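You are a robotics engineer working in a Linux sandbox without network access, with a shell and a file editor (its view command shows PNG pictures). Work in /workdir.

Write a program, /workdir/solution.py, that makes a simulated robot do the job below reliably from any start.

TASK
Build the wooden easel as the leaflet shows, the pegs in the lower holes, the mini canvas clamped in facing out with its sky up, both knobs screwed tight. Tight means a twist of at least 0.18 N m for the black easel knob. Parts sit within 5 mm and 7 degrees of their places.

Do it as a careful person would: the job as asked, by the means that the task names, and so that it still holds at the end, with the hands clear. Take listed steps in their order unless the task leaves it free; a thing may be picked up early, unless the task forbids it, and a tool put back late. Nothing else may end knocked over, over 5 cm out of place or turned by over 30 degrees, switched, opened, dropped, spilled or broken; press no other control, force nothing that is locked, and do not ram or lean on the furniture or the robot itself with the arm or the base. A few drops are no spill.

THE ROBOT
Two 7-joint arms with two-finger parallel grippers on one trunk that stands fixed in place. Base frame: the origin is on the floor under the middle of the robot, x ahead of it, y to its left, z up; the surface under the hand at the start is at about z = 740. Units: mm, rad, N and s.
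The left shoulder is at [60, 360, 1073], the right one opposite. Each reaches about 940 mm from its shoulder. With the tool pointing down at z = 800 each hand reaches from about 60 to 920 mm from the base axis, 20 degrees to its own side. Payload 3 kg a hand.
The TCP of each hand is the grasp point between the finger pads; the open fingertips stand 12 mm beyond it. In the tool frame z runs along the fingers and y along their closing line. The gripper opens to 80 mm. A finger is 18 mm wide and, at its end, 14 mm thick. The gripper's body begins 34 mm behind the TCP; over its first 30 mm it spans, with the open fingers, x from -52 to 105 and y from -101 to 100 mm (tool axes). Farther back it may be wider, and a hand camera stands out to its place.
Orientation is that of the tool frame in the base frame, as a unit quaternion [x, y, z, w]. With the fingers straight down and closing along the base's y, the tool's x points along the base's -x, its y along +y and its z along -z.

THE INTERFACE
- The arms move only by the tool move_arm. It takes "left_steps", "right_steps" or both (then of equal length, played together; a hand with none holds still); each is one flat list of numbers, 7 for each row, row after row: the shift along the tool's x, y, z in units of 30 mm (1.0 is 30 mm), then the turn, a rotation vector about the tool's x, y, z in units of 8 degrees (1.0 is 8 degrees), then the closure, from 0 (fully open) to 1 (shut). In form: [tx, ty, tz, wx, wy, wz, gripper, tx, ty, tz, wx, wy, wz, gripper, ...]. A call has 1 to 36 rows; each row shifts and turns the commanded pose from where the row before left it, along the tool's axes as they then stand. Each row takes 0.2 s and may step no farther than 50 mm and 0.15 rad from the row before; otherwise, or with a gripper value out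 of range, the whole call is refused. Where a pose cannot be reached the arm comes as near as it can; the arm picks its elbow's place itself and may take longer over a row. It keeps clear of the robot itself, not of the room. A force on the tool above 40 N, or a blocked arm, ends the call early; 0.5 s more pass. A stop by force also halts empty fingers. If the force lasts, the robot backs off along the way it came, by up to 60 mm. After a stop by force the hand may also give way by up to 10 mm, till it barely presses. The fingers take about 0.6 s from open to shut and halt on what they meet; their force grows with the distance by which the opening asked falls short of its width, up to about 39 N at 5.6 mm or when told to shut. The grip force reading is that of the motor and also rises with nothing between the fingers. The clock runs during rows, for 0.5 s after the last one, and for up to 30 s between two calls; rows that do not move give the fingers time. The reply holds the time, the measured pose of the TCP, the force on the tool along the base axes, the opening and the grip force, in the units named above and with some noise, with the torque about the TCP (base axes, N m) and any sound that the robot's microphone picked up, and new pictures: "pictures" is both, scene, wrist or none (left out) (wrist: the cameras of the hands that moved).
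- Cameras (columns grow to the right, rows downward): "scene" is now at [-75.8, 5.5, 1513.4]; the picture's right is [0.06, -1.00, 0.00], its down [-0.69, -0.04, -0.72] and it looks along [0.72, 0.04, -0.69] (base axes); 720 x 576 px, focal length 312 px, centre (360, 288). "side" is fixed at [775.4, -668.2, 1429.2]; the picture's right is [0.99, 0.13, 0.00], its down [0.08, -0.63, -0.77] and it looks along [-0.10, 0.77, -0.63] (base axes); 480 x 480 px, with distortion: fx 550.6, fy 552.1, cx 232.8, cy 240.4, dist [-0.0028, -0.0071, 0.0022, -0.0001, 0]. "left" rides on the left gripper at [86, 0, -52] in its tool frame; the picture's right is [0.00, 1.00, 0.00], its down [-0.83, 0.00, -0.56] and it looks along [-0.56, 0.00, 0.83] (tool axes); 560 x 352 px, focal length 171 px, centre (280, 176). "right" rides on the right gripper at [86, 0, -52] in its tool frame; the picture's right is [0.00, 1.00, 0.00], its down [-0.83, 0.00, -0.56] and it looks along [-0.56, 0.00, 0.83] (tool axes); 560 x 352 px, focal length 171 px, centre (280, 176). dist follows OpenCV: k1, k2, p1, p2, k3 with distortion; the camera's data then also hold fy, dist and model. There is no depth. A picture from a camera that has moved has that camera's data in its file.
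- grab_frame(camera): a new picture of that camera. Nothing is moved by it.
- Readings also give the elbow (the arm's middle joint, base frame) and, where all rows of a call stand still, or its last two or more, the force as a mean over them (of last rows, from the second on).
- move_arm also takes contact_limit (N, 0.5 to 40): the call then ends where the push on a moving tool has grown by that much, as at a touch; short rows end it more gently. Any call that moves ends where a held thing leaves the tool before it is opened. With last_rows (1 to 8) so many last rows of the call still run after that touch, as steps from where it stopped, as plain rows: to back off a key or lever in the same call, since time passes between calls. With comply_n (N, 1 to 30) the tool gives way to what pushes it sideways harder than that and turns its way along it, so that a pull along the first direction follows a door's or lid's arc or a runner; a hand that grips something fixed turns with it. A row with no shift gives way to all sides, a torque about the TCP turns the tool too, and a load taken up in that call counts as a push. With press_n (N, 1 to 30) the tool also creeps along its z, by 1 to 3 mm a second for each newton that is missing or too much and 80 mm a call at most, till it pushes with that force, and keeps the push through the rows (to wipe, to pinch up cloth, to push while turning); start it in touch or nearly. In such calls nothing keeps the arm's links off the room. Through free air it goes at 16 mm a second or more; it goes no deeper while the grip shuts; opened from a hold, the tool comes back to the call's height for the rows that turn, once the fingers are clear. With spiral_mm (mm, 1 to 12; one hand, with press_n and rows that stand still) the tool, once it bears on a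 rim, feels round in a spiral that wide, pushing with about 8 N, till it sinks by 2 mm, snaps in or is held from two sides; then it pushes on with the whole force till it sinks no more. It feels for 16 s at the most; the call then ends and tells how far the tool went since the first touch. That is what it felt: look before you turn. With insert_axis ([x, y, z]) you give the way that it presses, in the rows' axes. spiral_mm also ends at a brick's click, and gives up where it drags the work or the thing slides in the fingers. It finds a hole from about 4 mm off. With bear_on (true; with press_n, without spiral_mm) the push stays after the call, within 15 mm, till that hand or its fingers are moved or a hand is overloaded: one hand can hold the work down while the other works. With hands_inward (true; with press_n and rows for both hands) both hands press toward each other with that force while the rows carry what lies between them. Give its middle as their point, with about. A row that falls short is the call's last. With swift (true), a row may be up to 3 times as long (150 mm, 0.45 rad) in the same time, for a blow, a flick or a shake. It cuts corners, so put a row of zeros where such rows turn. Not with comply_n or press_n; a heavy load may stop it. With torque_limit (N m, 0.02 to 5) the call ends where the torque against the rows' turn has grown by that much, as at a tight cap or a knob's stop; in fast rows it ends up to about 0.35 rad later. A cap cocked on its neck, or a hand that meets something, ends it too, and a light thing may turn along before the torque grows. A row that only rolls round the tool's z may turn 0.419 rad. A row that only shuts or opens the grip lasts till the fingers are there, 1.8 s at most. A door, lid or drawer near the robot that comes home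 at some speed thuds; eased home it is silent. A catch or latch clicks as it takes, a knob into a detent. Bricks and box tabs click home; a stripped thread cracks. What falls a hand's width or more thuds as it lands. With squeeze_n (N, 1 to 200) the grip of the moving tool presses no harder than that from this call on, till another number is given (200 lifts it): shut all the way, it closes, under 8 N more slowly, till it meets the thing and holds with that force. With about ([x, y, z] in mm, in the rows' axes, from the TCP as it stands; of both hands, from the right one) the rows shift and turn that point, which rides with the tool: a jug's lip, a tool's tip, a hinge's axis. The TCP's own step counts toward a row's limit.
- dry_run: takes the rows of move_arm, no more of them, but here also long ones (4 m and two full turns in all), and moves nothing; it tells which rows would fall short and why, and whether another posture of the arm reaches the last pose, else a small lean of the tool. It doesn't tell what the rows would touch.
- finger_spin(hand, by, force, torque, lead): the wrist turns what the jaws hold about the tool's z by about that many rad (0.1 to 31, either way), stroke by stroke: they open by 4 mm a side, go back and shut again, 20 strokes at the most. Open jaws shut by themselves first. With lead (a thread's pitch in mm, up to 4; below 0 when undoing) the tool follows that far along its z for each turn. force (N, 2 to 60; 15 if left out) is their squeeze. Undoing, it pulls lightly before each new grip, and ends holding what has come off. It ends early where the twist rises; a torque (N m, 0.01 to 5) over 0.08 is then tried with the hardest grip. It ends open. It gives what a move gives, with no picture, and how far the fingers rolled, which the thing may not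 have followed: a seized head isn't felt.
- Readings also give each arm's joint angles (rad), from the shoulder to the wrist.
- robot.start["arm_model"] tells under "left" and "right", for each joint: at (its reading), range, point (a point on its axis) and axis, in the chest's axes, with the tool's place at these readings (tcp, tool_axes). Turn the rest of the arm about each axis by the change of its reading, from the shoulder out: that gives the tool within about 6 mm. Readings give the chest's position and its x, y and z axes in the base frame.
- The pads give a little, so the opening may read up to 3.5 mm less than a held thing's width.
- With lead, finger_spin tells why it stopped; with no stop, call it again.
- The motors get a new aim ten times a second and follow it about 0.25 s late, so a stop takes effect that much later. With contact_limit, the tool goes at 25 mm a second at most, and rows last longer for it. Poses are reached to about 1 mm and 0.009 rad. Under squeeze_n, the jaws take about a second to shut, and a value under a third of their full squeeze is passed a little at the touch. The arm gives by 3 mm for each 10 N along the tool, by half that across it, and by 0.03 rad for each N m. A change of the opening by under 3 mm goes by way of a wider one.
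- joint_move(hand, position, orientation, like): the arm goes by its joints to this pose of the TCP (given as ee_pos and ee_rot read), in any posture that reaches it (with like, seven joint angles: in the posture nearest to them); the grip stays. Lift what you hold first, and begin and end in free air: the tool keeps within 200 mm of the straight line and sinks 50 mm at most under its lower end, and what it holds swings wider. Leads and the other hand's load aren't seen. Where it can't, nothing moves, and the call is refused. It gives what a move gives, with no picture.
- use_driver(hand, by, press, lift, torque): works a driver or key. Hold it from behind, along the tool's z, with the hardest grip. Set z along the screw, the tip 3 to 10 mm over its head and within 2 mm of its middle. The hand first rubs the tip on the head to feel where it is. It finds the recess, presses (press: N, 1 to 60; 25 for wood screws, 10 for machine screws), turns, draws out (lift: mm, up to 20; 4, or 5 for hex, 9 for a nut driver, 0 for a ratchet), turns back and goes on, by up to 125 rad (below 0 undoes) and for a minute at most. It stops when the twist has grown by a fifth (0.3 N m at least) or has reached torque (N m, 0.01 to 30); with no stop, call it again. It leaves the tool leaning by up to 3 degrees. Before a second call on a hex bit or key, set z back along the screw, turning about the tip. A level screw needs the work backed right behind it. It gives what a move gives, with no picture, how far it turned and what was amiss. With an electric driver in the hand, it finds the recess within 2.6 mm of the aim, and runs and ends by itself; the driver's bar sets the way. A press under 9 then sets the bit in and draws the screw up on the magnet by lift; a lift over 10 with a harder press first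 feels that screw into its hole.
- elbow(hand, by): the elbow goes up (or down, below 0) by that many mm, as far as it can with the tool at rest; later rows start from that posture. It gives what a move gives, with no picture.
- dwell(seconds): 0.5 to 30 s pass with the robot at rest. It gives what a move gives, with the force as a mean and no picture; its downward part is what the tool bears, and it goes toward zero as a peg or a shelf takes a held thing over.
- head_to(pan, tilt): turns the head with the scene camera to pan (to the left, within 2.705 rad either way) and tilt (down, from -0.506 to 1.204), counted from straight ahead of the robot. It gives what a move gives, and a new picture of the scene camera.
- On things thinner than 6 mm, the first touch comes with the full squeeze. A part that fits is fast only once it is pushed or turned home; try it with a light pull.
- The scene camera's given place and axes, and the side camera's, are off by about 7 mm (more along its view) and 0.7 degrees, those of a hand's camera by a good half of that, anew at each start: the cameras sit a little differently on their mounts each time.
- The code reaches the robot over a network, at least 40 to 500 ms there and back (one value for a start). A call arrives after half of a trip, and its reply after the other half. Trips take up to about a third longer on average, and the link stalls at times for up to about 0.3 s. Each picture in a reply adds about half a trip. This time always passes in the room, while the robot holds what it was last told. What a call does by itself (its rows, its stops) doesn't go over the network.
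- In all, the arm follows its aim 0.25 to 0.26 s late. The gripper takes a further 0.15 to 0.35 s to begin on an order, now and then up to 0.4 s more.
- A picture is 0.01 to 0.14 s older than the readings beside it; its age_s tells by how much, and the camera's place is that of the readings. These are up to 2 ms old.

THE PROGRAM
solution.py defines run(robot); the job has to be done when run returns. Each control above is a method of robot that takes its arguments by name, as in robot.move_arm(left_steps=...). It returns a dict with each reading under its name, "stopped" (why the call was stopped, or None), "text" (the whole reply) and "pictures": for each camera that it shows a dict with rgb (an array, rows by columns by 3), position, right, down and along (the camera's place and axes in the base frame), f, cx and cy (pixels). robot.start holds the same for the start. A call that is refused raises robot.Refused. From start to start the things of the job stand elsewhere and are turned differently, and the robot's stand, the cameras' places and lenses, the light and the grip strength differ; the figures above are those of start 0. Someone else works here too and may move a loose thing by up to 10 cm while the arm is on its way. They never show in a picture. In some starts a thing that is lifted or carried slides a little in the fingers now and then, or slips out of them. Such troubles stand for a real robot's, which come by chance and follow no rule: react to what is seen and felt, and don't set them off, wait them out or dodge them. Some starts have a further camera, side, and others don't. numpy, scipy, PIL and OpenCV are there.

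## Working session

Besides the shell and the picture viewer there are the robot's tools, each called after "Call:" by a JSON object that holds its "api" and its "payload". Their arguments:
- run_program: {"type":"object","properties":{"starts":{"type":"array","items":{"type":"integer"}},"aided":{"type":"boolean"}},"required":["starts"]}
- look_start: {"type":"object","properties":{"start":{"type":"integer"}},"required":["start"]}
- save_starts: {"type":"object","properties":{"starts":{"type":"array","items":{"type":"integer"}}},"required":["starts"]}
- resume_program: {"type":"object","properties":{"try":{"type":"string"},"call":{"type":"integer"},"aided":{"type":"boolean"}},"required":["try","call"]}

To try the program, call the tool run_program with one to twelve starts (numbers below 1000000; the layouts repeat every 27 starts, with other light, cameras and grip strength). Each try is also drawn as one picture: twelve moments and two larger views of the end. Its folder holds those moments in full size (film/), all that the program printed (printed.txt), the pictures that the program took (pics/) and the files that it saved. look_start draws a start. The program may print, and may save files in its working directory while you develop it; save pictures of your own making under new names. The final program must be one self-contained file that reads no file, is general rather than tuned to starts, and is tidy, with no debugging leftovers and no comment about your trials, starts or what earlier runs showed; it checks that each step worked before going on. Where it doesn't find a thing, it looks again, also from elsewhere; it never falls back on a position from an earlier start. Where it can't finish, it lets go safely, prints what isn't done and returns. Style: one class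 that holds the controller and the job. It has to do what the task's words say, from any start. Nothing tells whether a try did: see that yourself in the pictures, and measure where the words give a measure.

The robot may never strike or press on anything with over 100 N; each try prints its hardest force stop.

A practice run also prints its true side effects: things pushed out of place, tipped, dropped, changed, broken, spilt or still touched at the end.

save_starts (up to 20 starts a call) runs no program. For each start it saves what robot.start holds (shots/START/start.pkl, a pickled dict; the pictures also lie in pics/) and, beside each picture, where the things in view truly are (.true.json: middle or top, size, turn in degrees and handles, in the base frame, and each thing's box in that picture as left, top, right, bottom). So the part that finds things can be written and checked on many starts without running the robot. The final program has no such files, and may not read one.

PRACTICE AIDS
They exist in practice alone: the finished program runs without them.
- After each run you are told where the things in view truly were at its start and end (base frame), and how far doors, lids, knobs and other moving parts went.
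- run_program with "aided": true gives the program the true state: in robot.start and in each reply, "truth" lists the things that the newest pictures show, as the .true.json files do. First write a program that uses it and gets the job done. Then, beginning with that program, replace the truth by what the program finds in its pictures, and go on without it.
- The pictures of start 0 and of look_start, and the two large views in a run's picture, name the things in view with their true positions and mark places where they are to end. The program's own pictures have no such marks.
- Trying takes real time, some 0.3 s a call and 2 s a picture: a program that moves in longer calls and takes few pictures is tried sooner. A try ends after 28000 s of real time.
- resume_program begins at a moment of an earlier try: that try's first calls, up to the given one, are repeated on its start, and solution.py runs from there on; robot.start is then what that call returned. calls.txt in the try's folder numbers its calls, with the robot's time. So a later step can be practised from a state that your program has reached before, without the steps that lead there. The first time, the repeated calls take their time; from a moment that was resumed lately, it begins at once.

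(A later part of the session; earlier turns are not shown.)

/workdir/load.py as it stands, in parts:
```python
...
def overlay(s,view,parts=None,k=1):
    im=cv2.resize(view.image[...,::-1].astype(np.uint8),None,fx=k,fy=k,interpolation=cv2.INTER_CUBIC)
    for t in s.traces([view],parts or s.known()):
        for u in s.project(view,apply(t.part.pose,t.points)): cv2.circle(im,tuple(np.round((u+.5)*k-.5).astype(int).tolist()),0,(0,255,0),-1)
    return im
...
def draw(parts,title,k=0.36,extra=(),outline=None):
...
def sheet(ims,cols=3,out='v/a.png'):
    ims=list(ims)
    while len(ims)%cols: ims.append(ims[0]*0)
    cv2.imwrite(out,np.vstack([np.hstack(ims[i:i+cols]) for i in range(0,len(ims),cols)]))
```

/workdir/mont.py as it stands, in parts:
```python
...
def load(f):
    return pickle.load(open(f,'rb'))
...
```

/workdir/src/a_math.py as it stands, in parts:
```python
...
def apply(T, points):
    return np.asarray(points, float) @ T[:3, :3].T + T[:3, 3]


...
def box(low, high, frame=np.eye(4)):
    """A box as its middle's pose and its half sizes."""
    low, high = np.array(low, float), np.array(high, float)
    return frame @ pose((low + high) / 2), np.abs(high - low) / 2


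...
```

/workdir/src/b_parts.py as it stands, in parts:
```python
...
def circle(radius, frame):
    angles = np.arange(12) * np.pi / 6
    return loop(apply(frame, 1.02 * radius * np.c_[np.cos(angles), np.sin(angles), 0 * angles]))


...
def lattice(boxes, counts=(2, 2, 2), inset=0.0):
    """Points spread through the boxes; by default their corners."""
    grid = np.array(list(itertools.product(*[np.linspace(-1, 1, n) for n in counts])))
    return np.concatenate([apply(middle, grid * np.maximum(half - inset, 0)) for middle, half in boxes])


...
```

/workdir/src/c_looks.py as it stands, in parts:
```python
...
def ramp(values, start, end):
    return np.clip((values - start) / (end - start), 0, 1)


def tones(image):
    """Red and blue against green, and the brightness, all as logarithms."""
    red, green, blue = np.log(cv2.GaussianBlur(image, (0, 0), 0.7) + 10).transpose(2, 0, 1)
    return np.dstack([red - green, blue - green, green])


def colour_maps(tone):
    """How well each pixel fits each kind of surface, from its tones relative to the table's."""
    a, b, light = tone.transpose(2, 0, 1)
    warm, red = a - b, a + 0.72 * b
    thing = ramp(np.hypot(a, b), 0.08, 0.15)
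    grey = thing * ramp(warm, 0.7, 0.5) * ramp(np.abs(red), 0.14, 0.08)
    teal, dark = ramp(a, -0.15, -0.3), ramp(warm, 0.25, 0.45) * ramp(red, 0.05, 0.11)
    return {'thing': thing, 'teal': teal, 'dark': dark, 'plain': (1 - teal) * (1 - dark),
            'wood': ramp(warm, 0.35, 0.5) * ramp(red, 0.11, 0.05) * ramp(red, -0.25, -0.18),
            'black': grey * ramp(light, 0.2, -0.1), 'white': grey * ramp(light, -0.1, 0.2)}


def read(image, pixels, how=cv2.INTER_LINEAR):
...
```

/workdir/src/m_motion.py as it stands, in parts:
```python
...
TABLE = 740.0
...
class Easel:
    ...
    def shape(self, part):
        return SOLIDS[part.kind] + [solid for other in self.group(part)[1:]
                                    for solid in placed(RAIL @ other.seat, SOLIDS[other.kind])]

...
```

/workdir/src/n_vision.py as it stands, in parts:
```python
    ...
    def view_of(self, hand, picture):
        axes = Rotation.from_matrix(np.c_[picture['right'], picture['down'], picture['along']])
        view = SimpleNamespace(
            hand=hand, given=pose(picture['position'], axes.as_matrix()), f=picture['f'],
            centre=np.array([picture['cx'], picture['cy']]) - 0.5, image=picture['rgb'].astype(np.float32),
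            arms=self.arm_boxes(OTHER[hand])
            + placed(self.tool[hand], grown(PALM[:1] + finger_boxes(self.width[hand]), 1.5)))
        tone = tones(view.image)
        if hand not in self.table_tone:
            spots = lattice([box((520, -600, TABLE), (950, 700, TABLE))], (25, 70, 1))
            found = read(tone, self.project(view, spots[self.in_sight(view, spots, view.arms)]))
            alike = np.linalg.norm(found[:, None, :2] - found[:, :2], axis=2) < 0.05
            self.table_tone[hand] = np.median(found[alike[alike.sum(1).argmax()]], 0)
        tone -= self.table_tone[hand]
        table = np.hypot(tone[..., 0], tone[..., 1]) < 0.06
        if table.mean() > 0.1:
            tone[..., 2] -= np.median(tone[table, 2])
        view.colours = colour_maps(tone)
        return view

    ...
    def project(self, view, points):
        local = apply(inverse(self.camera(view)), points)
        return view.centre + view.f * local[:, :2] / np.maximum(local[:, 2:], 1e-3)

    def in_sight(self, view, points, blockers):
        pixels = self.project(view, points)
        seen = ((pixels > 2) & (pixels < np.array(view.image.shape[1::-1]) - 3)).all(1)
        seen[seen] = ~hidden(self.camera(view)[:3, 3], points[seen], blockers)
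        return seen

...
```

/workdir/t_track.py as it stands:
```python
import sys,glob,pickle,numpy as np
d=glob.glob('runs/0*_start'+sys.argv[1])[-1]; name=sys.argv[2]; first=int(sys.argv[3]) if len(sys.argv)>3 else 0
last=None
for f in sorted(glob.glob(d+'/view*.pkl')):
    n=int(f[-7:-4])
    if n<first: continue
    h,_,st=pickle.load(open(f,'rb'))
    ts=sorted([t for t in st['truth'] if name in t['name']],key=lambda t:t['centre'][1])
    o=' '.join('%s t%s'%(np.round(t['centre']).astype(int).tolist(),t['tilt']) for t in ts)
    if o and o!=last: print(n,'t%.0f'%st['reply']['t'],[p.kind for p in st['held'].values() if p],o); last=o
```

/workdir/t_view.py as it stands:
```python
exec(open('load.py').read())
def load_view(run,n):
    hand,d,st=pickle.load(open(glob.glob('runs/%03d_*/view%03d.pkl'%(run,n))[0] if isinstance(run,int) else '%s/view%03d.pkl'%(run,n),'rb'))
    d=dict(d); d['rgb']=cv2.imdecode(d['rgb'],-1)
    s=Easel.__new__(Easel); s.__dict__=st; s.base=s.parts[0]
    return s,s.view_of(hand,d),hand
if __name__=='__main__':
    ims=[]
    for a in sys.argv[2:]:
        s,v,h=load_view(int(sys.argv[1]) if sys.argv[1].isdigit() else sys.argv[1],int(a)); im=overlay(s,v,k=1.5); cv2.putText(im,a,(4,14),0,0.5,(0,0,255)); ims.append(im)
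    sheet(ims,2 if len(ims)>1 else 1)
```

```bash
cd /workdir; for s in 110 115; do echo == $s; grep -v "^    push\|^  held\|^   bas" runs/031_start$s/log.txt | cut -c1-170 | head -32; done; grep -h "! c" runs/031_start113/log.txt; grep -B8 -A3 STOP runs/031_start113/moves.txt | grep -v "push\|take" | head -0; grep -h END runs/031_*/log.txt
```

```text
== 110
survey c29 t51 cpu35 views12 room239 -0.6,-1.7,6.0|-0.4,-0.2,0.2 5.9,2.6,6.4|0.3,-0.5,0.0
TAKE c29 t51 upright left firm0 >660,599,-177
  confirm v13 m0.90 d1.0,0.0 e-1.2,1.4,0.0 y2.0 t90/90
  confirm v14 m0.87 d1.7,0.4 e-1.0,1.5,0.0 y-88.0 t90/90
  confirm v15 m0.69 d2.7,0.1 e-1.6,-2.3,0.0 y0.9 t90/90
TAKE c49 t114 upright left press0 >620,109,90
  confirm v16 m0.73 d2.6,0.1 e-1.1,-1.5,0.0 y3.0 t90/90
  confirm v17 m0.68 d1.0,0.2 e-1.3,-2.5,0.0 y41.0 t90/90
  confirm v18 m0.69 d1.0,0.1 e-1.3,-2.1,0.0 y4.0 t90/90
TAKE c61 t165 upright left firm0 >660,540,-176
  confirm v19 m0.84 d3.3,0.0 e-1.1,1.3,0.0 y4.0 t90/90
  confirm v20 m0.89 d0.9,0.1 e-0.8,1.5,0.0 y-82.0 t90/90
  confirm v21 m0.73 d3.0,0.1 e-1.6,-2.5,0.0 y3.5 t90/90
TAKE c81 t203 base left firm0 >726,-14,-6
  confirm v22 m0.00 d- NONE
TROUBLE c83 the base is not where it was @ set_base>relocate>take>take>confirm>confirm
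survey c112 t297 cpu4 views12 room264 -0.6,-1.7,6.0|-0.4,-0.2,0.2 5.9,2.6,6.4|0.3,-0.5,0.0
TROUBLE c112 the base cannot be brought near @ set_base
survey c140 t364 cpu2 views12 room240 -0.6,-1.7,6.0|-0.4,-0.2,0.2 5.9,2.6,6.4|0.3,-0.5,0.0
TAKE c140 t364 base left firm20 >737,-32,-65
  confirm v47 m0.70 d2.9,0.3 e-1.5,-2.0,-0.1 y0.3 t0/0
  confirm v48 m0.68 d4.1,0.1 e-3.8,-2.4,-0.1 y0.4 t0/0
  confirm v49 m0.78 d3.3,0.3 e-1.5,0.5,-0.1 y0.2 t0/0
TROUBLE c160 the base cannot be brought near @ set_base
survey c187 t477 cpu3 views12 room241 -0.6,-1.7,6.0|-0.4,-0.2,0.2 5.9,2.6,6.4|0.3,-0.5,0.0
TROUBLE c187 the base cannot be brought near @ set_base
survey c215 t543 cpu2 views12 room242 -0.6,-1.7,6.0|-0.4,-0.2,0.2 5.9,2.6,6.4|0.3,-0.5,0.0
TROUBLE c215 the base cannot be brought near @ set_base
survey c242 t611 cpu2 views12 room237 -0.6,-1.7,6.0|-0.4,-0.2,0.2 5.9,2.6,6.4|0.3,-0.5,0.0
END t611 cpu333 0
== 115
survey c29 t50 cpu33 views12 room130 1.7,1.1,-0.3|0.0,-0.1,0.4 -3.6,-4.6,-1.1|0.2,-0.6,0.3
TAKE c29 t50 upright left firm10 >660,600,176
  confirm v13 m0.91 d0.2,0.1 e-0.0,-0.9,0.0 y-3.0 t90/90
  confirm v14 m0.92 d1.3,0.1 e-0.1,-1.0,0.0 y85.0 t90/90
  confirm v15 m0.83 d2.1,0.1 e1.1,0.7,0.0 y-1.7 t90/90
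TAKE c49 t114 upright left firm0 >660,540,177
  confirm v16 m0.89 d1.0,0.1 e0.1,0.3,0.0 y-3.0 t90/90
  confirm v17 m0.89 d1.0,0.1 e-0.7,1.0,0.0 y-65.0 t90/90
  confirm v18 m0.86 d0.9,0.5 e-0.6,0.5,0.0 y-2.2 t90/90
TAKE c69 t152 base left firm0 >609,-10,-89
  confirm v19 m0.86 d1.4,0.1 e-1.5,0.6,-0.1 y0.5 t0/0
  confirm v20 m0.79 d1.3,0.1 e-1.6,0.2,-0.1 y-0.4 t0/0
  confirm v21 m0.82 d1.1,0.2 e-0.8,0.3,-0.1 y-0.2 t0/0
TROUBLE c92 no hand gets at a peg @ gather_pegs>reach_past_canvas
survey c120 t260 cpu2 views12 room133 1.7,1.1,-0.3|0.0,-0.1,0.4 -3.6,-4.6,-1.1|0.2,-0.6,0.3
TROUBLE c120 no hand gets at a peg @ gather_pegs>reach_past_canvas
survey c148 t332 cpu2 views12 room98 1.7,1.1,-0.3|0.0,-0.1,0.4 -3.6,-4.6,-1.1|0.2,-0.6,0.3
TROUBLE c148 no hand gets at a peg @ gather_pegs>reach_past_canvas
survey c175 t398 cpu2 views12 room111 1.7,1.1,-0.3|0.0,-0.1,0.4 -3.6,-4.6,-1.1|0.2,-0.6,0.3
TROUBLE c175 no hand gets at a peg @ gather_pegs>reach_past_canvas
survey c203 t466 cpu2 views12 room132 1.7,1.1,-0.3|0.0,-0.1,0.4 -3.6,-4.6,-1.1|0.2,-0.6,0.3
TROUBLE c203 no hand gets at a peg @ gather_pegs>reach_past_canvas
survey c230 t534 cpu2 views12 room95 1.7,1.1,-0.3|0.0,-0.1,0.4 -3.6,-4.6,-1.1|0.2,-0.6,0.3
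END t534 cpu145 0
   ! c313 stopped in row 1 (left hand): the force on the tool passed its limit at 40 N (the readings are from after the stop); the commanded pose is now the measured one []
   ! c432 the twist at the wrist rose to the torque asked for []
   ! c464 the twist at the wrist rose to the torque asked for []
END t611 cpu333 0
END t1867 cpu93 11
END t1495 cpu90 11
END t1221 cpu110 11
END t1285 cpu104 11
END t534 cpu145 0
END t1354 cpu84 11
END t1193 cpu106 11
```

```bash
cd /workdir; export OMP_NUM_THREADS=1 OPENBLAS_NUM_THREADS=1; cat > t_a.py <<'E'
exec(open('t_view.py').read().split("if __name__")[0])
ims=[]
for n in (1,4,8,13):
    s,v,h=load_view('runs/031_start110',n); ims.append(v.image[...,::-1].astype(np.uint8)); ims.append(cv2.cvtColor((255*v.colours['thing']).astype(np.uint8),cv2.COLOR_GRAY2BGR))
sheet(ims,2)
print(s.table_tone)
im=cv2.imread('v/a.png'); d=draw(s.parts,'',0.7,s.room,s.outline); cv2.imwrite('v/a.png',np.vstack([im,d]))
E
python t_a.py
```

```text
{'left': array([-0.1,  0.2,  4.5], dtype=float32), 'right': array([-0.1,  0.2,  4.5], dtype=float32)}
```

View /workdir/v/a.png

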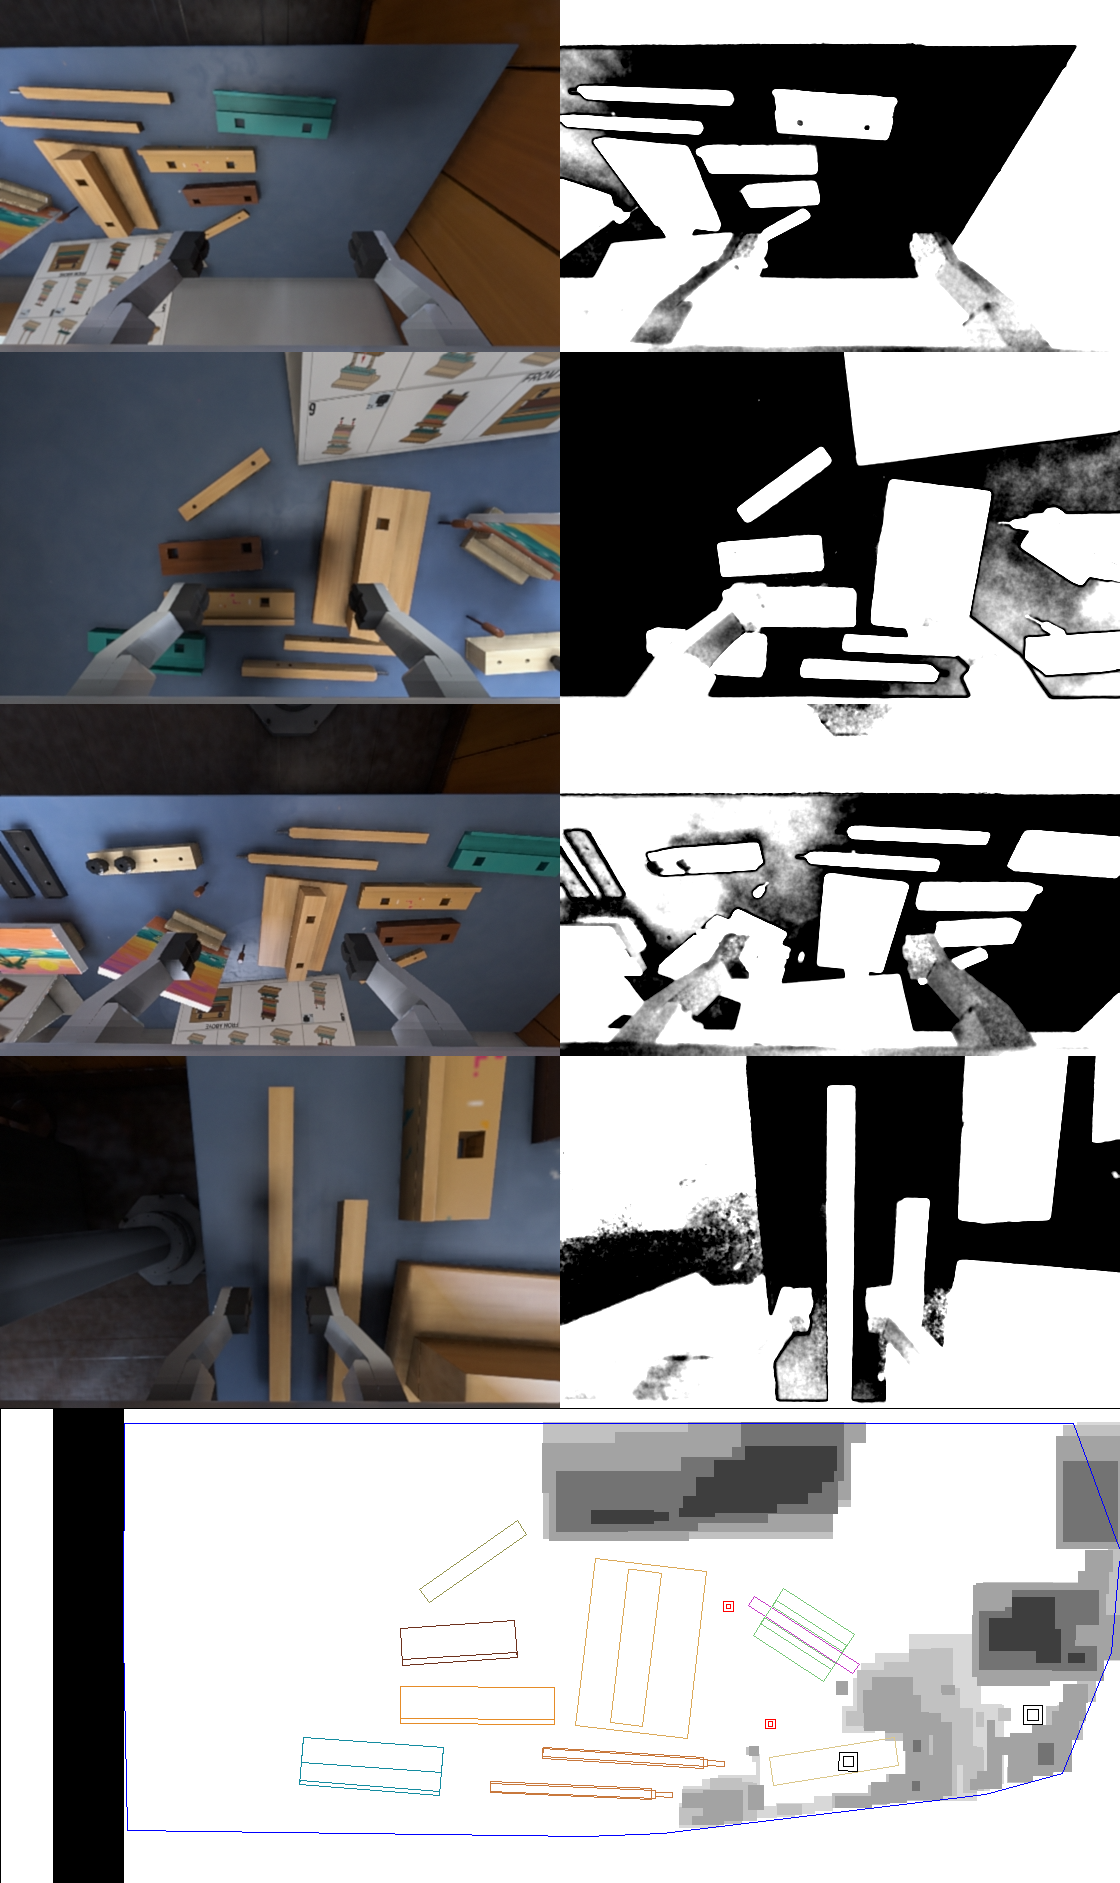

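```bash
cd /workdir; export OMP_NUM_THREADS=1 OPENBLAS_NUM_THREADS=1; awk '$1>=304 && $1<=315' runs/031_start113/moves.txt; grep -B7 -A3 "c313" runs/031_start113/log.txt | cut -c1-170; cat t_zoom.py t_v2.py
```

```text
305 619.2 l 635.1,-11.4,1061.4 F 0.3,-0.4,-1.7 T -0.1,0.1,0.1 w9.2  thread>bring
306 620.0 l 635.7,-9.4,1061.8 F -0.5,-0.7,-0.8 T -0.1,-0.2,0.0 w9.2  bring>settle
307 620.8 l 635.6,-9.5,1061.8 F 0.0,-0.8,-1.5 T 0.0,0.5,0.0 w9.2  bring>settle
308 621.6 l 636.1,-9.1,1061.7 F 0.1,-0.3,-1.3 T 0.3,0.5,-0.2 w9.2  bring>settle
309 626.6 l 627.7,-8.6,1021.7 F 0.5,0.2,-1.2 T -0.1,0.1,0.3 w9.2  push>push
310 633.1 l 602.1,-10.1,878.4 F -0.1,-0.8,-1.9 T -0.1,0.1,-0.4 w9.2  fit_part>thread
311 635.5 l 600.5,-10.2,867.5 F 1.1,-2.0,1.1 T -0.9,-0.5,-0.3 w9.2  push>push
312 636.6 l 600.2,-8.3,867.5 F 1.0,0.1,-0.2 T -0.2,0.4,0.0 w18.4 STOP fit_part>let_go>fingers
313 638.0 l 604.1,-8.8,887.2 F -0.2,-0.1,0.0 T 0.1,-0.1,-0.2 w18.4  fit_part>let_go
314 639.0 l 609.0,-9.3,912.2 F 0.1,-0.6,-0.1 T 0.1,0.0,-0.1 w18.4  fit_part>let_go
TAKE c292 t598 ledge left firm0 
  confirm v70 m0.67 d0.7,0.3 e-0.5,-0.9,0.5 y0.7 t0/0
  confirm v71 m0.59 d1.7,0.0 e-0.1,-1.7,-0.5 y-0.3 t0/0
  held w9.2 f21 0.7,0.0,-0.5|0.0,-0.5,0.0
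  inspect v73 m7.0,7.2 base d1.2,0.0 e-0.7,0.8,-0.1 y-0.2 t0/0 ledge d0.4,-0.1,-1.4 e-0.0,-1.8,-1.9 y-0.5 t10/10 lean -1.1,-0.8 1.1,1.1
    push -0.1,0.2,194.5>152: -0.6,-1.1,153.6 F0.5,0.2,-1.2
    push 0.3,-1.3,8.1>-5: 0.7,-0.8,-2.8 F1.1,-2.0,1.1
   ! c313 stopped in row 1 (left hand): the force on the tool passed its limit at 40 N (the readings are from after the stop); the commanded pose is now the measured one 
  inspect v75 m8.6,7.0 base d1.3,0.0 e-1.0,-0.4,-0.1 y-0.2 t0/0 ledge d1.1,-0.4,-1.6 e-0.0,-0.3,-0.7 y-0.1 t10/10 lean -0.9,-1.8 0.7,-3.3
TAKE c318 t644 canvas right firm0 
  confirm v76 m0.93 d0.9,0.2 e0.2,0.1,0.5 y-0.3 t0/0
__name__='x'
exec(open('t_view.py').read())
VERBOSE=True; ims=[]
for a in sys.argv[1:]:
    r,n,kind,*z=a.split(':'); s,v,h=load_view(sorted(glob.glob('runs/*_start'+r))[-1] if '_' not in r else 'runs/'+r,int(n))
    p=min([p for p in s.known() if p.kind.startswith(kind)],key=lambda p:np.linalg.norm((p.pose@bulk(p.kind)[0])[:3,3]-s.tool[h][:3,3]))
    f=s.sliding([p],2.5,1.5) if s.held[h] is not p and p.seat is None else s.freedom([p],p.pose,(1.5,1.5,1.5),(.5,.5,.5)); s.fit([v],[f],scan=[f]); print(a,end=''); print('   -> %.2f'%s.support([v],p))
    tr=s.traces([v],[p]); miss,height=nearest_edge(*s.measure(tr,[],2)[:2]); U=s.project(v,apply(p.pose,tr[0].points))
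    x,y,k=map(float,z[0].split(',')) if z else (280,176,1.25)
    M=np.array([[k,0,350-k*x],[0,k,220-k*y]]); im=cv2.warpAffine(v.image[...,::-1].astype(np.uint8),M,(700,440),flags=cv2.INTER_CUBIC)
    for u,m,hh in zip(U,miss,height): cv2.circle(im,tuple(np.round(M@(*u,1)).astype(int).tolist()),1,(0,255,0) if abs(m)<1 and hh>.06 else (0,0,255) if hh>.06 else (255,0,255),-1)
    ims.append(im)
sheet(ims,2 if len(ims)>1 else 1)
__name__='x'
exec(open('t_view.py').read())
ims=[]
for a in sys.argv[1:]:
    r,n=a.split(':'); s,v,h=load_view(sorted(glob.glob('runs/*_start'+r))[-1] if '_' not in r else 'runs/'+r,int(n)); im=overlay(s,v,k=1.25); cv2.putText(im,a,(4,14),0,0.5,(0,0,255)); ims.append(im)
sheet(ims,2 if len(ims)>1 else 1)
```

```bash
cd /workdir; export OMP_NUM_THREADS=1 OPENBLAS_NUM_THREADS=1; cat > t_a.py <<'E'
exec(open('t_view.py').read().split("if __name__")[0])
ims=[]
for r,n in ((111,95),(111,113),(112,93),(119,95)):
    s,v,h=load_view('runs/031_start%d'%r,n)
    im=overlay(s,v,k=4); c=s.project(v,apply(s.tool[h],[[0,0,15]]))[0]*4
    x,y=int(c[0]),min(int(c[1]),1408-260); ims.append(im[y-260:y+260,x-300:x+300])
sheet(ims,2)
E
python t_a.py
```

```text
(no output)
```

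View /workdir/v/a.png

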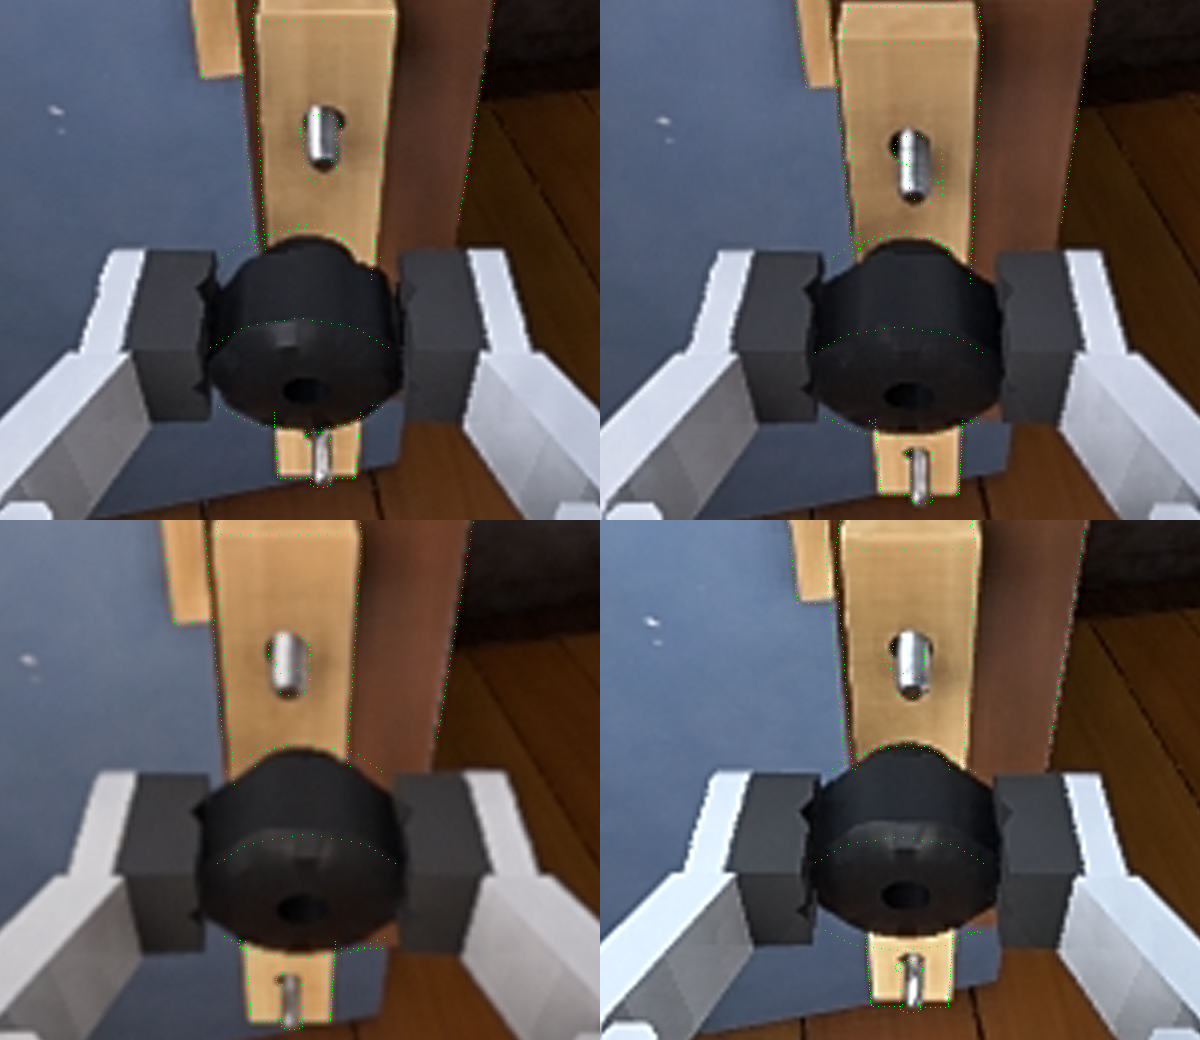

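```bash
cd /workdir; for s in 111 112 113 114 118 119; do echo -n "$s: "; awk '/^TAKE/{k=$4} /inspect/{if(n)printf "%s%d ",substr(k0,1,3),n; n=0} /^    push/{split($2,a,">"); split(a[1],b,","); if(a[2]+0>-3 && b[3]>5 && k!="upright"){n++; k0=k}} END{print ""}' runs/031_start$s/log.txt; done; awk '/^TAKE c407/{p=1} p' runs/031_start111/log.txt | sed -n 5,24p | cut -c1-70;  awk '/^TAKE c819/{p=1} p' runs/031_start111/log.txt | sed -n 25,32p | cut -c1-70; python - <<'E'
import pickle
h,_,st=pickle.load(open('runs/031_start111/view095.pkl','rb'))
for t in st['truth']:
    if any(k in t['name'] for k in('knob','upright','crown')): print(t)
E
```

```text
111: tro1 peg4 peg1 led1 can1 cla1 cro1 kno20 kno20 kno20 kno20 kno4 kno3 
112: tro1 peg4 peg1 led1 can1 cla1 cro1 kno11 kno2 
113: tro1 peg1 peg1 led1 can1 cla1 cro1 kno2 kno2 
114: tro1 peg14 peg5 led1 can1 cla1 cro1 kno11 kno2 
118: tro1 peg15 peg14 led1 can1 cla1 cro1 kno11 kno5 
119: tro1 peg1 peg1 led1 can1 cla1 cro1 kno2 kno2 
    push 4.6,-0.4,15.9>6: 4.8,1.8,10.9 F0.3,-0.1,0.0
    push 0.9,-0.4,15.8>4: -0.4,-0.9,11.0 F0.0,0.5,0.8
    push 0.6,1.7,16.8>4: 1.3,1.7,10.9 F0.0,-0.8,0.4
    push -1.7,0.2,15.4>4: -1.5,0.3,11.0 F0.1,-0.3,0.0
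    push -1.1,-0.9,16.3>4: -1.0,-0.6,10.9 F0.3,0.6,0.5
    push 0.7,-1.4,15.9>4: -0.7,-1.3,11.1 F-0.1,-1.0,0.5
    push 1.9,-0.3,16.3>4: 1.8,0.5,10.9 F0.7,-0.4,0.7
    push 1.9,1.0,15.8>4: 2.7,0.4,11.0 F0.4,0.8,-0.1
    push -0.9,3.1,16.2>4: 0.2,2.9,11.0 F-0.5,0.0,0.3
    push -1.1,2.1,15.8>4: -0.9,2.0,11.0 F0.0,-1.0,0.7
    push -2.2,1.1,15.5>4: -2.3,1.7,10.9 F-0.6,-0.5,0.9
    push -1.5,-0.4,15.3>4: -1.1,-0.4,11.0 F-0.2,-0.6,0.1
    push -2.3,-1.5,15.6>4: -1.5,-0.1,10.8 F1.0,0.4,0.5
    push -1.1,-2.7,15.9>4: -1.2,-2.7,11.0 F-0.1,-0.3,1.0
    push 1.2,-2.5,17.3>4: 0.4,-2.8,10.9 F-0.8,0.4,1.1
    push 1.5,-2.7,15.4>4: 1.7,-2.9,10.9 F0.0,-0.4,0.5
    push 2.0,-1.3,17.1>4: 2.7,-2.0,11.1 F0.9,0.2,0.3
    push 2.0,0.0,16.2>4: 2.3,-0.5,11.2 F-0.6,0.0,0.6
    push 2.8,1.2,16.4>4: 2.6,1.5,11.2 F0.0,0.6,0.0
    push 1.5,2.4,16.3>4: 1.4,-0.5,10.8 F-0.4,-0.4,0.4
  inspect v115 m8.2,6.9 base d0.4,0.1 e1.6,-1.0,-0.1 y-0.4 t0/0 knob d
    push 5.0,0.3,17.5>6: 3.4,0.5,10.3 F-0.2,0.8,1.1
    push 0.4,0.7,16.8>4: -0.5,0.8,10.1 F0.5,-0.8,0.1
    push 0.2,1.4,14.8>4: 0.3,1.7,10.4 F-1.4,-0.8,0.8
    push -2.0,0.9,16.4>4: -1.4,0.0,4.3 F0.3,0.5,-0.2
   ! c984 the twist at the wrist rose to the torque asked for []
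  inspect v117 m8.6,5.8 base d0.6,0.2 e1.4,-0.5,-0.1 y-0.2 t0/0 knob d
TAKE c990 t1636 knob right firm0 
{'name': 'easel upright', 'centre': [639.0, 50.0, 895.0], 'size': [16.0, 16.0, 260.0], 'yaw': -89.0, 'tilt': 10, 'foot_top_z': [766.0, 1025.0]}
{'name': 'easel upright', 'centre': [640.0, -70.0, 895.0], 'size': [16.0, 16.0, 260.0], 'yaw': -90.0, 'tilt': 10, 'foot_top_z': [766.0, 1025.0]}
{'name': 'crown rail', 'centre': [658.0, -9.0, 1006.0], 'size': [170.0, 24.0, 12.0], 'yaw': -90.0, 'tilt': 10, 'foot_top_z': [997.0, 1014.0]}
{'name': 'black easel knob', 'centre': [669.0, -64.0, 1049.0], 'size': [28.0, 28.0, 20.0], 'yaw': -54.0, 'tilt': 10, 'foot_top_z': [1036.0, 1062.0]}
{'name': 'black easel knob', 'centre': [620.0, -371.0, 782.0], 'size': [28.0, 28.0, 20.0], 'yaw': -84.0, 'tilt': 0, 'foot_top_z': [772.0, 792.0]}
```

```bash
cd /workdir
cp -r src src_old6; export OMP_NUM_THREADS=1 OPENBLAS_NUM_THREADS=1; python - <<'E'
p='src/c_looks.py'; s=open(p).read()
s=s.replace('''def colour_maps(tone):''','''def table_light(tone):
    """The table's tones all over a picture. They start from the usual ones and follow the light,
    which changes gradually, but not the sudden change at the edge of a thing."""
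    small = cv2.resize(tone, None, fx=0.25, fy=0.25, interpolation=cv2.INTER_NEAREST)
    light = np.zeros_like(small)
    for _ in range(8):
        table = (np.linalg.norm((small - light)[..., :2], axis=2) < 0.06).astype(np.float32)
        weights = cv2.GaussianBlur(table, (0, 0), 9)[..., None]
        usual = np.median(small[table > 0], 0) if table.mean() > 0.05 else np.zeros(3, np.float32)
        light = (cv2.GaussianBlur(small * table[..., None], (0, 0), 9) + 0.03 * usual) / (weights + 0.03)
        light[..., :2], light[..., 2] = np.clip(light[..., :2], -0.2, 0.2), usual[2]
    return cv2.resize(light, tone.shape[1::-1])


def colour_maps(tone):''')
open(p,'w').write(s)
p='src/n_vision.py'; s=open(p).read()
s=s.replace('''        table = np.hypot(tone[..., 0], tone[..., 1]) < 0.06
        if table.mean() > 0.1:
            tone[..., 2] -= np.median(tone[table, 2])
        view.colours = colour_maps(tone)
''','''        view.colours = colour_maps(tone - table_light(tone))
''')
open(p,'w').write(s)
E
cat > t_a.py <<'E'
exec(open('t_view.py').read().split("if __name__")[0])
ims=[]
for n in (7,8,9,11,12):
    s,v,h=load_view('runs/031_start110',n); t=time.time(); tone=tones(v.image)-s.table_tone[h]; L=table_light(tone); print(time.time()-t,L.min((0,1))*10,L.max((0,1))*10)
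    g=lambda m:cv2.cvtColor((255*m).astype(np.uint8),cv2.COLOR_GRAY2BGR)
    ims+=[v.image[...,::-1].astype(np.uint8),g(v.colours['thing']),(255*np.dstack([v.colours['black'],v.colours['wood'],v.colours['dark']])).astype(np.uint8)]
sheet([cv2.resize(i,None,fx=.75,fy=.75) for i in ims],3)
E
python t_a.py
```

```text
0.021661043167114258 [-0.7 -0.6  1.8] [0.7 0.8 1.8]
0.021484851837158203 [-0.2 -0.1 -1.3] [ 0.2  0.6 -1.3]
0.02182745933532715 [-1.  -0.7  0.6] [0.7 1.2 0.6]
0.02115464210510254 [-1.  -0.  -1.5] [-0.   1.3 -1.5]
0.021849870681762695 [-0.4 -0.6  1.5] [0.7 0.8 1.5]
```

View /workdir/v/a.png

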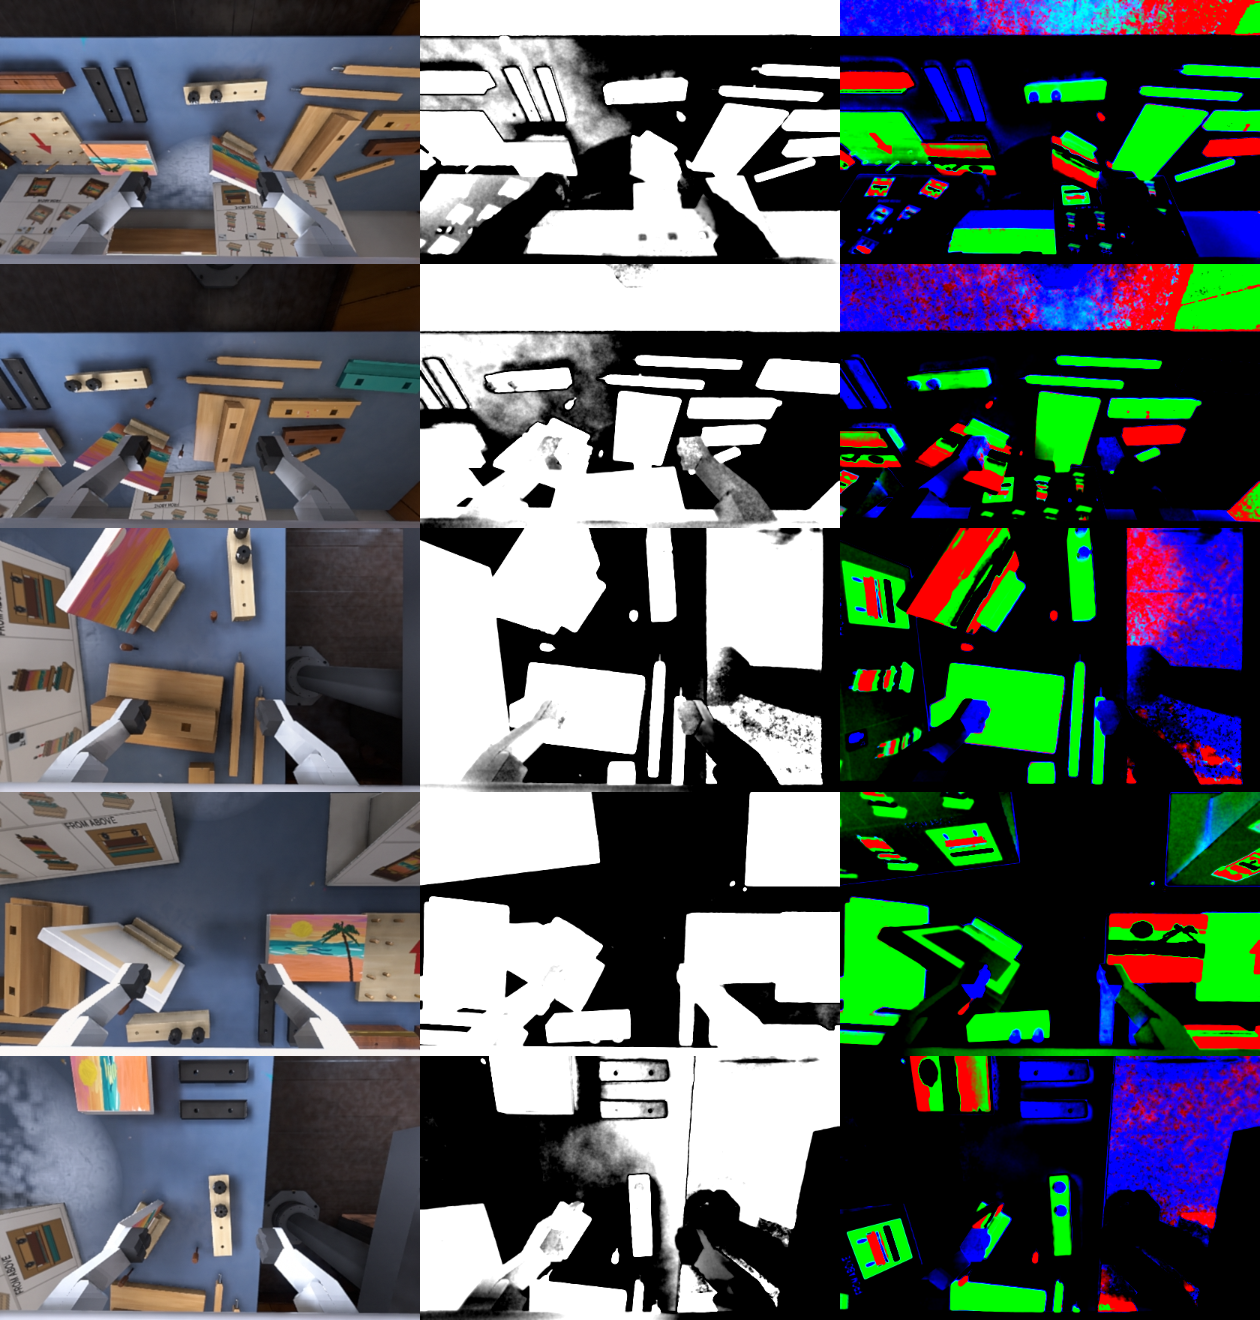

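```bash
cd /workdir; export OMP_NUM_THREADS=1 OPENBLAS_NUM_THREADS=1; cat > t_a.py <<'E'
exec(open('t_view.py').read().split("if __name__")[0])
ims=[]
for r in sorted(glob.glob('runs/03[01]_*')):
  for h,ns in(('left',range(1,7)),('right',range(7,13))):
    if h=='left' and r[-3:]!='110': continue
    P=[]
    for n in ns:
        s,v,hh=load_view(r,n)
        spots=lattice([box((530,-470,TABLE),(930,650,TABLE))],(30,80,1)); spots=spots[s.in_sight(v,spots,v.arms)]
        P.append(read(tones(v.image),s.project(v,spots)).reshape(-1,3)-s.table_tone[hh])
    P=np.concatenate(P); im=np.full((200,420,3),255,np.uint8)
    for a,b,l in P:
        cv2.circle(im,(int(100+a*300),int(100-b*300)),0,(0,0,0)); 
        if abs(a-b)<.45: cv2.circle(im,(int(310+(a-b)*220),int(100-l*80)),0,(200,0,0))
    cv2.circle(im,(100,100),24,(0,0,255)); cv2.circle(im,(310,100),3,(0,0,255)); cv2.putText(im,r[-3:]+h[0]+' %.2f %.2f'%tuple(s.table_tone[hh][:2]),(4,14),0,0.45,(0,0,255)); ims.append(im)
sheet(ims,3)
E
python t_a.py
```

```text
(no output)
```

View /workdir/v/a.png

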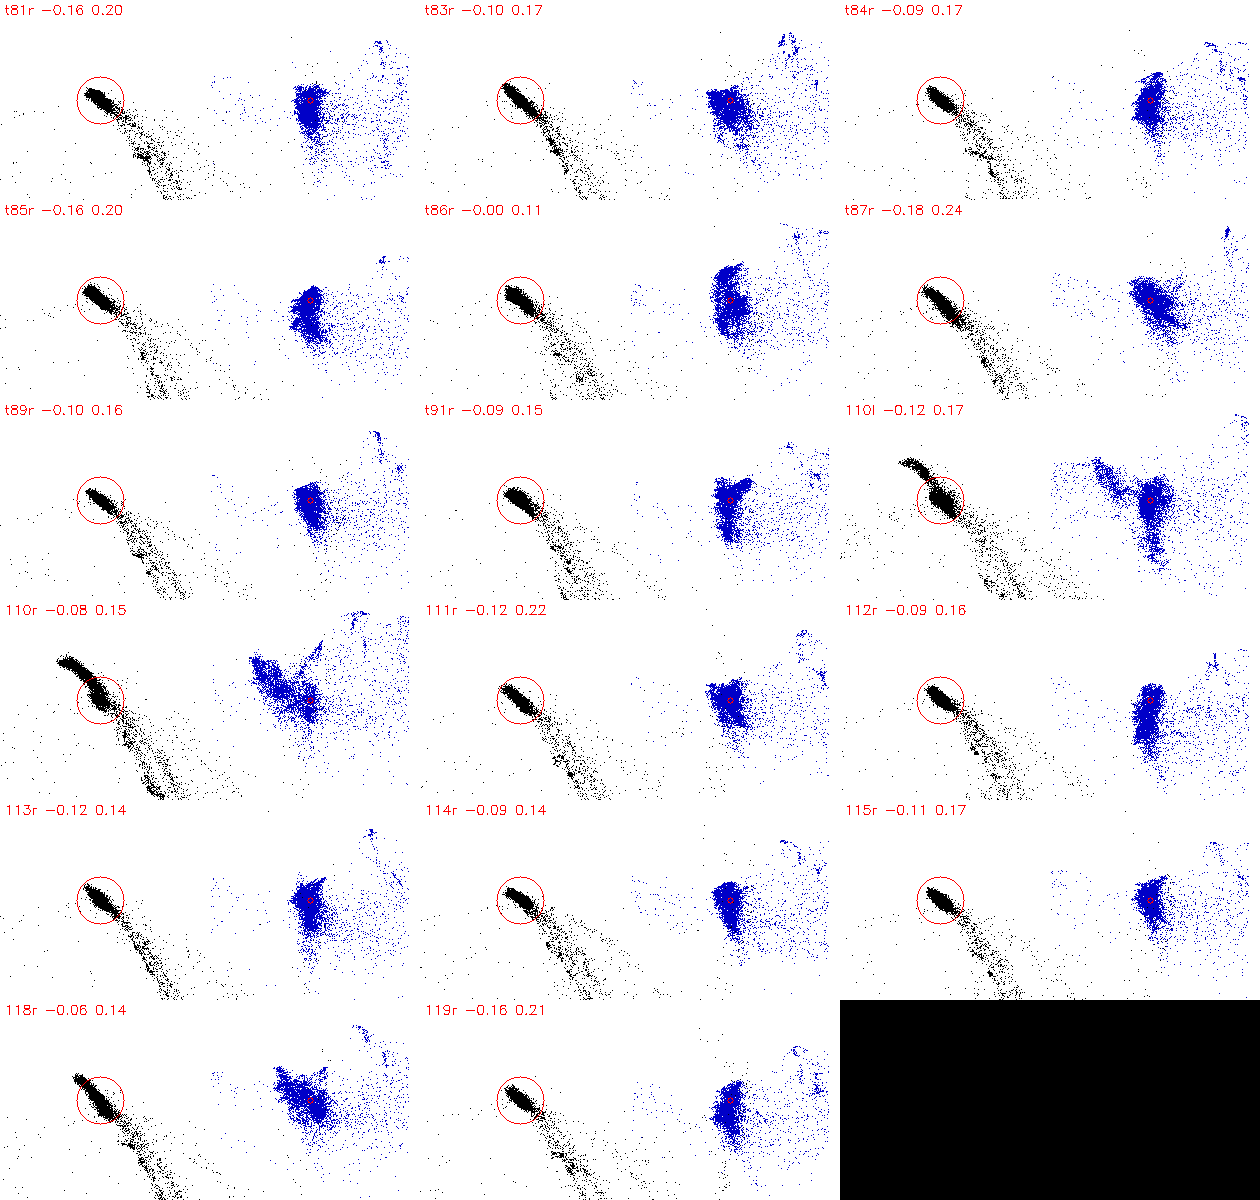

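```bash
cd /workdir; export OMP_NUM_THREADS=1 OPENBLAS_NUM_THREADS=1; python - <<'E'
p='src/c_looks.py'; s=open(p).read()
a=s.index('def table_light'); b=s.index('def colour_maps')
s=s[:a]+'''def oddness(tone):
    """How far tones, relative to the table's, are from those of the table under the same or a cooler light."""
    a, b = tone[..., 0], tone[..., 1]
    return np.hypot(a + b, np.maximum(a - b, 0)) / 2 ** 0.5


def table_light(tone):
    """The table's tones all over a picture, as they change with the light that falls on it."""
    small = cv2.resize(tone, None, fx=0.25, fy=0.25, interpolation=cv2.INTER_NEAREST)
    light = np.zeros_like(small)
    for _ in range(3):
        table = (oddness(small - light) < 0.055).astype(np.float32)
        usual = np.median(small[table > 0], 0) if table.mean() > 0.05 else np.zeros(3, np.float32)
        weights = cv2.GaussianBlur(table, (0, 0), 7)[..., None]
        light = (cv2.GaussianBlur(small * table[..., None], (0, 0), 7) + 0.1 * usual) / (weights + 0.1)
    return cv2.resize(light, tone.shape[1::-1])


'''+s[b:]
s=s.replace("thing = ramp(np.hypot(a, b), 0.08, 0.15)","thing = ramp(oddness(tone), 0.08, 0.15)")
open(p,'w').write(s)
p='src/n_vision.py'; s=open(p).read()
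s=s.replace('''            self.table_tone[hand] = np.median(found[alike[alike.sum(1).argmax()]], 0)
''','''            common = alike.sum(1) * np.exp(np.minimum(4 * (found[:, 0] - found[:, 1]), 0))
            self.table_tone[hand] = np.median(found[alike[common.argmax()]], 0)
''')
open(p,'w').write(s)
E
cat > t_a.py <<'E'
exec(open('t_view.py').read().split("if __name__")[0])
ims=[]
for r,n in ((110,7),(110,8),(110,12),(118,7),(110,13),(112,93)):
    s,v,h=load_view('runs/031_start%d'%r,n)
    g=lambda m:cv2.cvtColor((255*m).astype(np.uint8),cv2.COLOR_GRAY2BGR)
    ims+=[v.image[...,::-1].astype(np.uint8),g(v.colours['thing']),(255*np.dstack([v.colours['black'],v.colours['wood'],v.colours['dark']])).astype(np.uint8)]
sheet([cv2.resize(i,None,fx=.65,fy=.65) for i in ims],3)
E
python t_a.py
```

```text
(no output)
```

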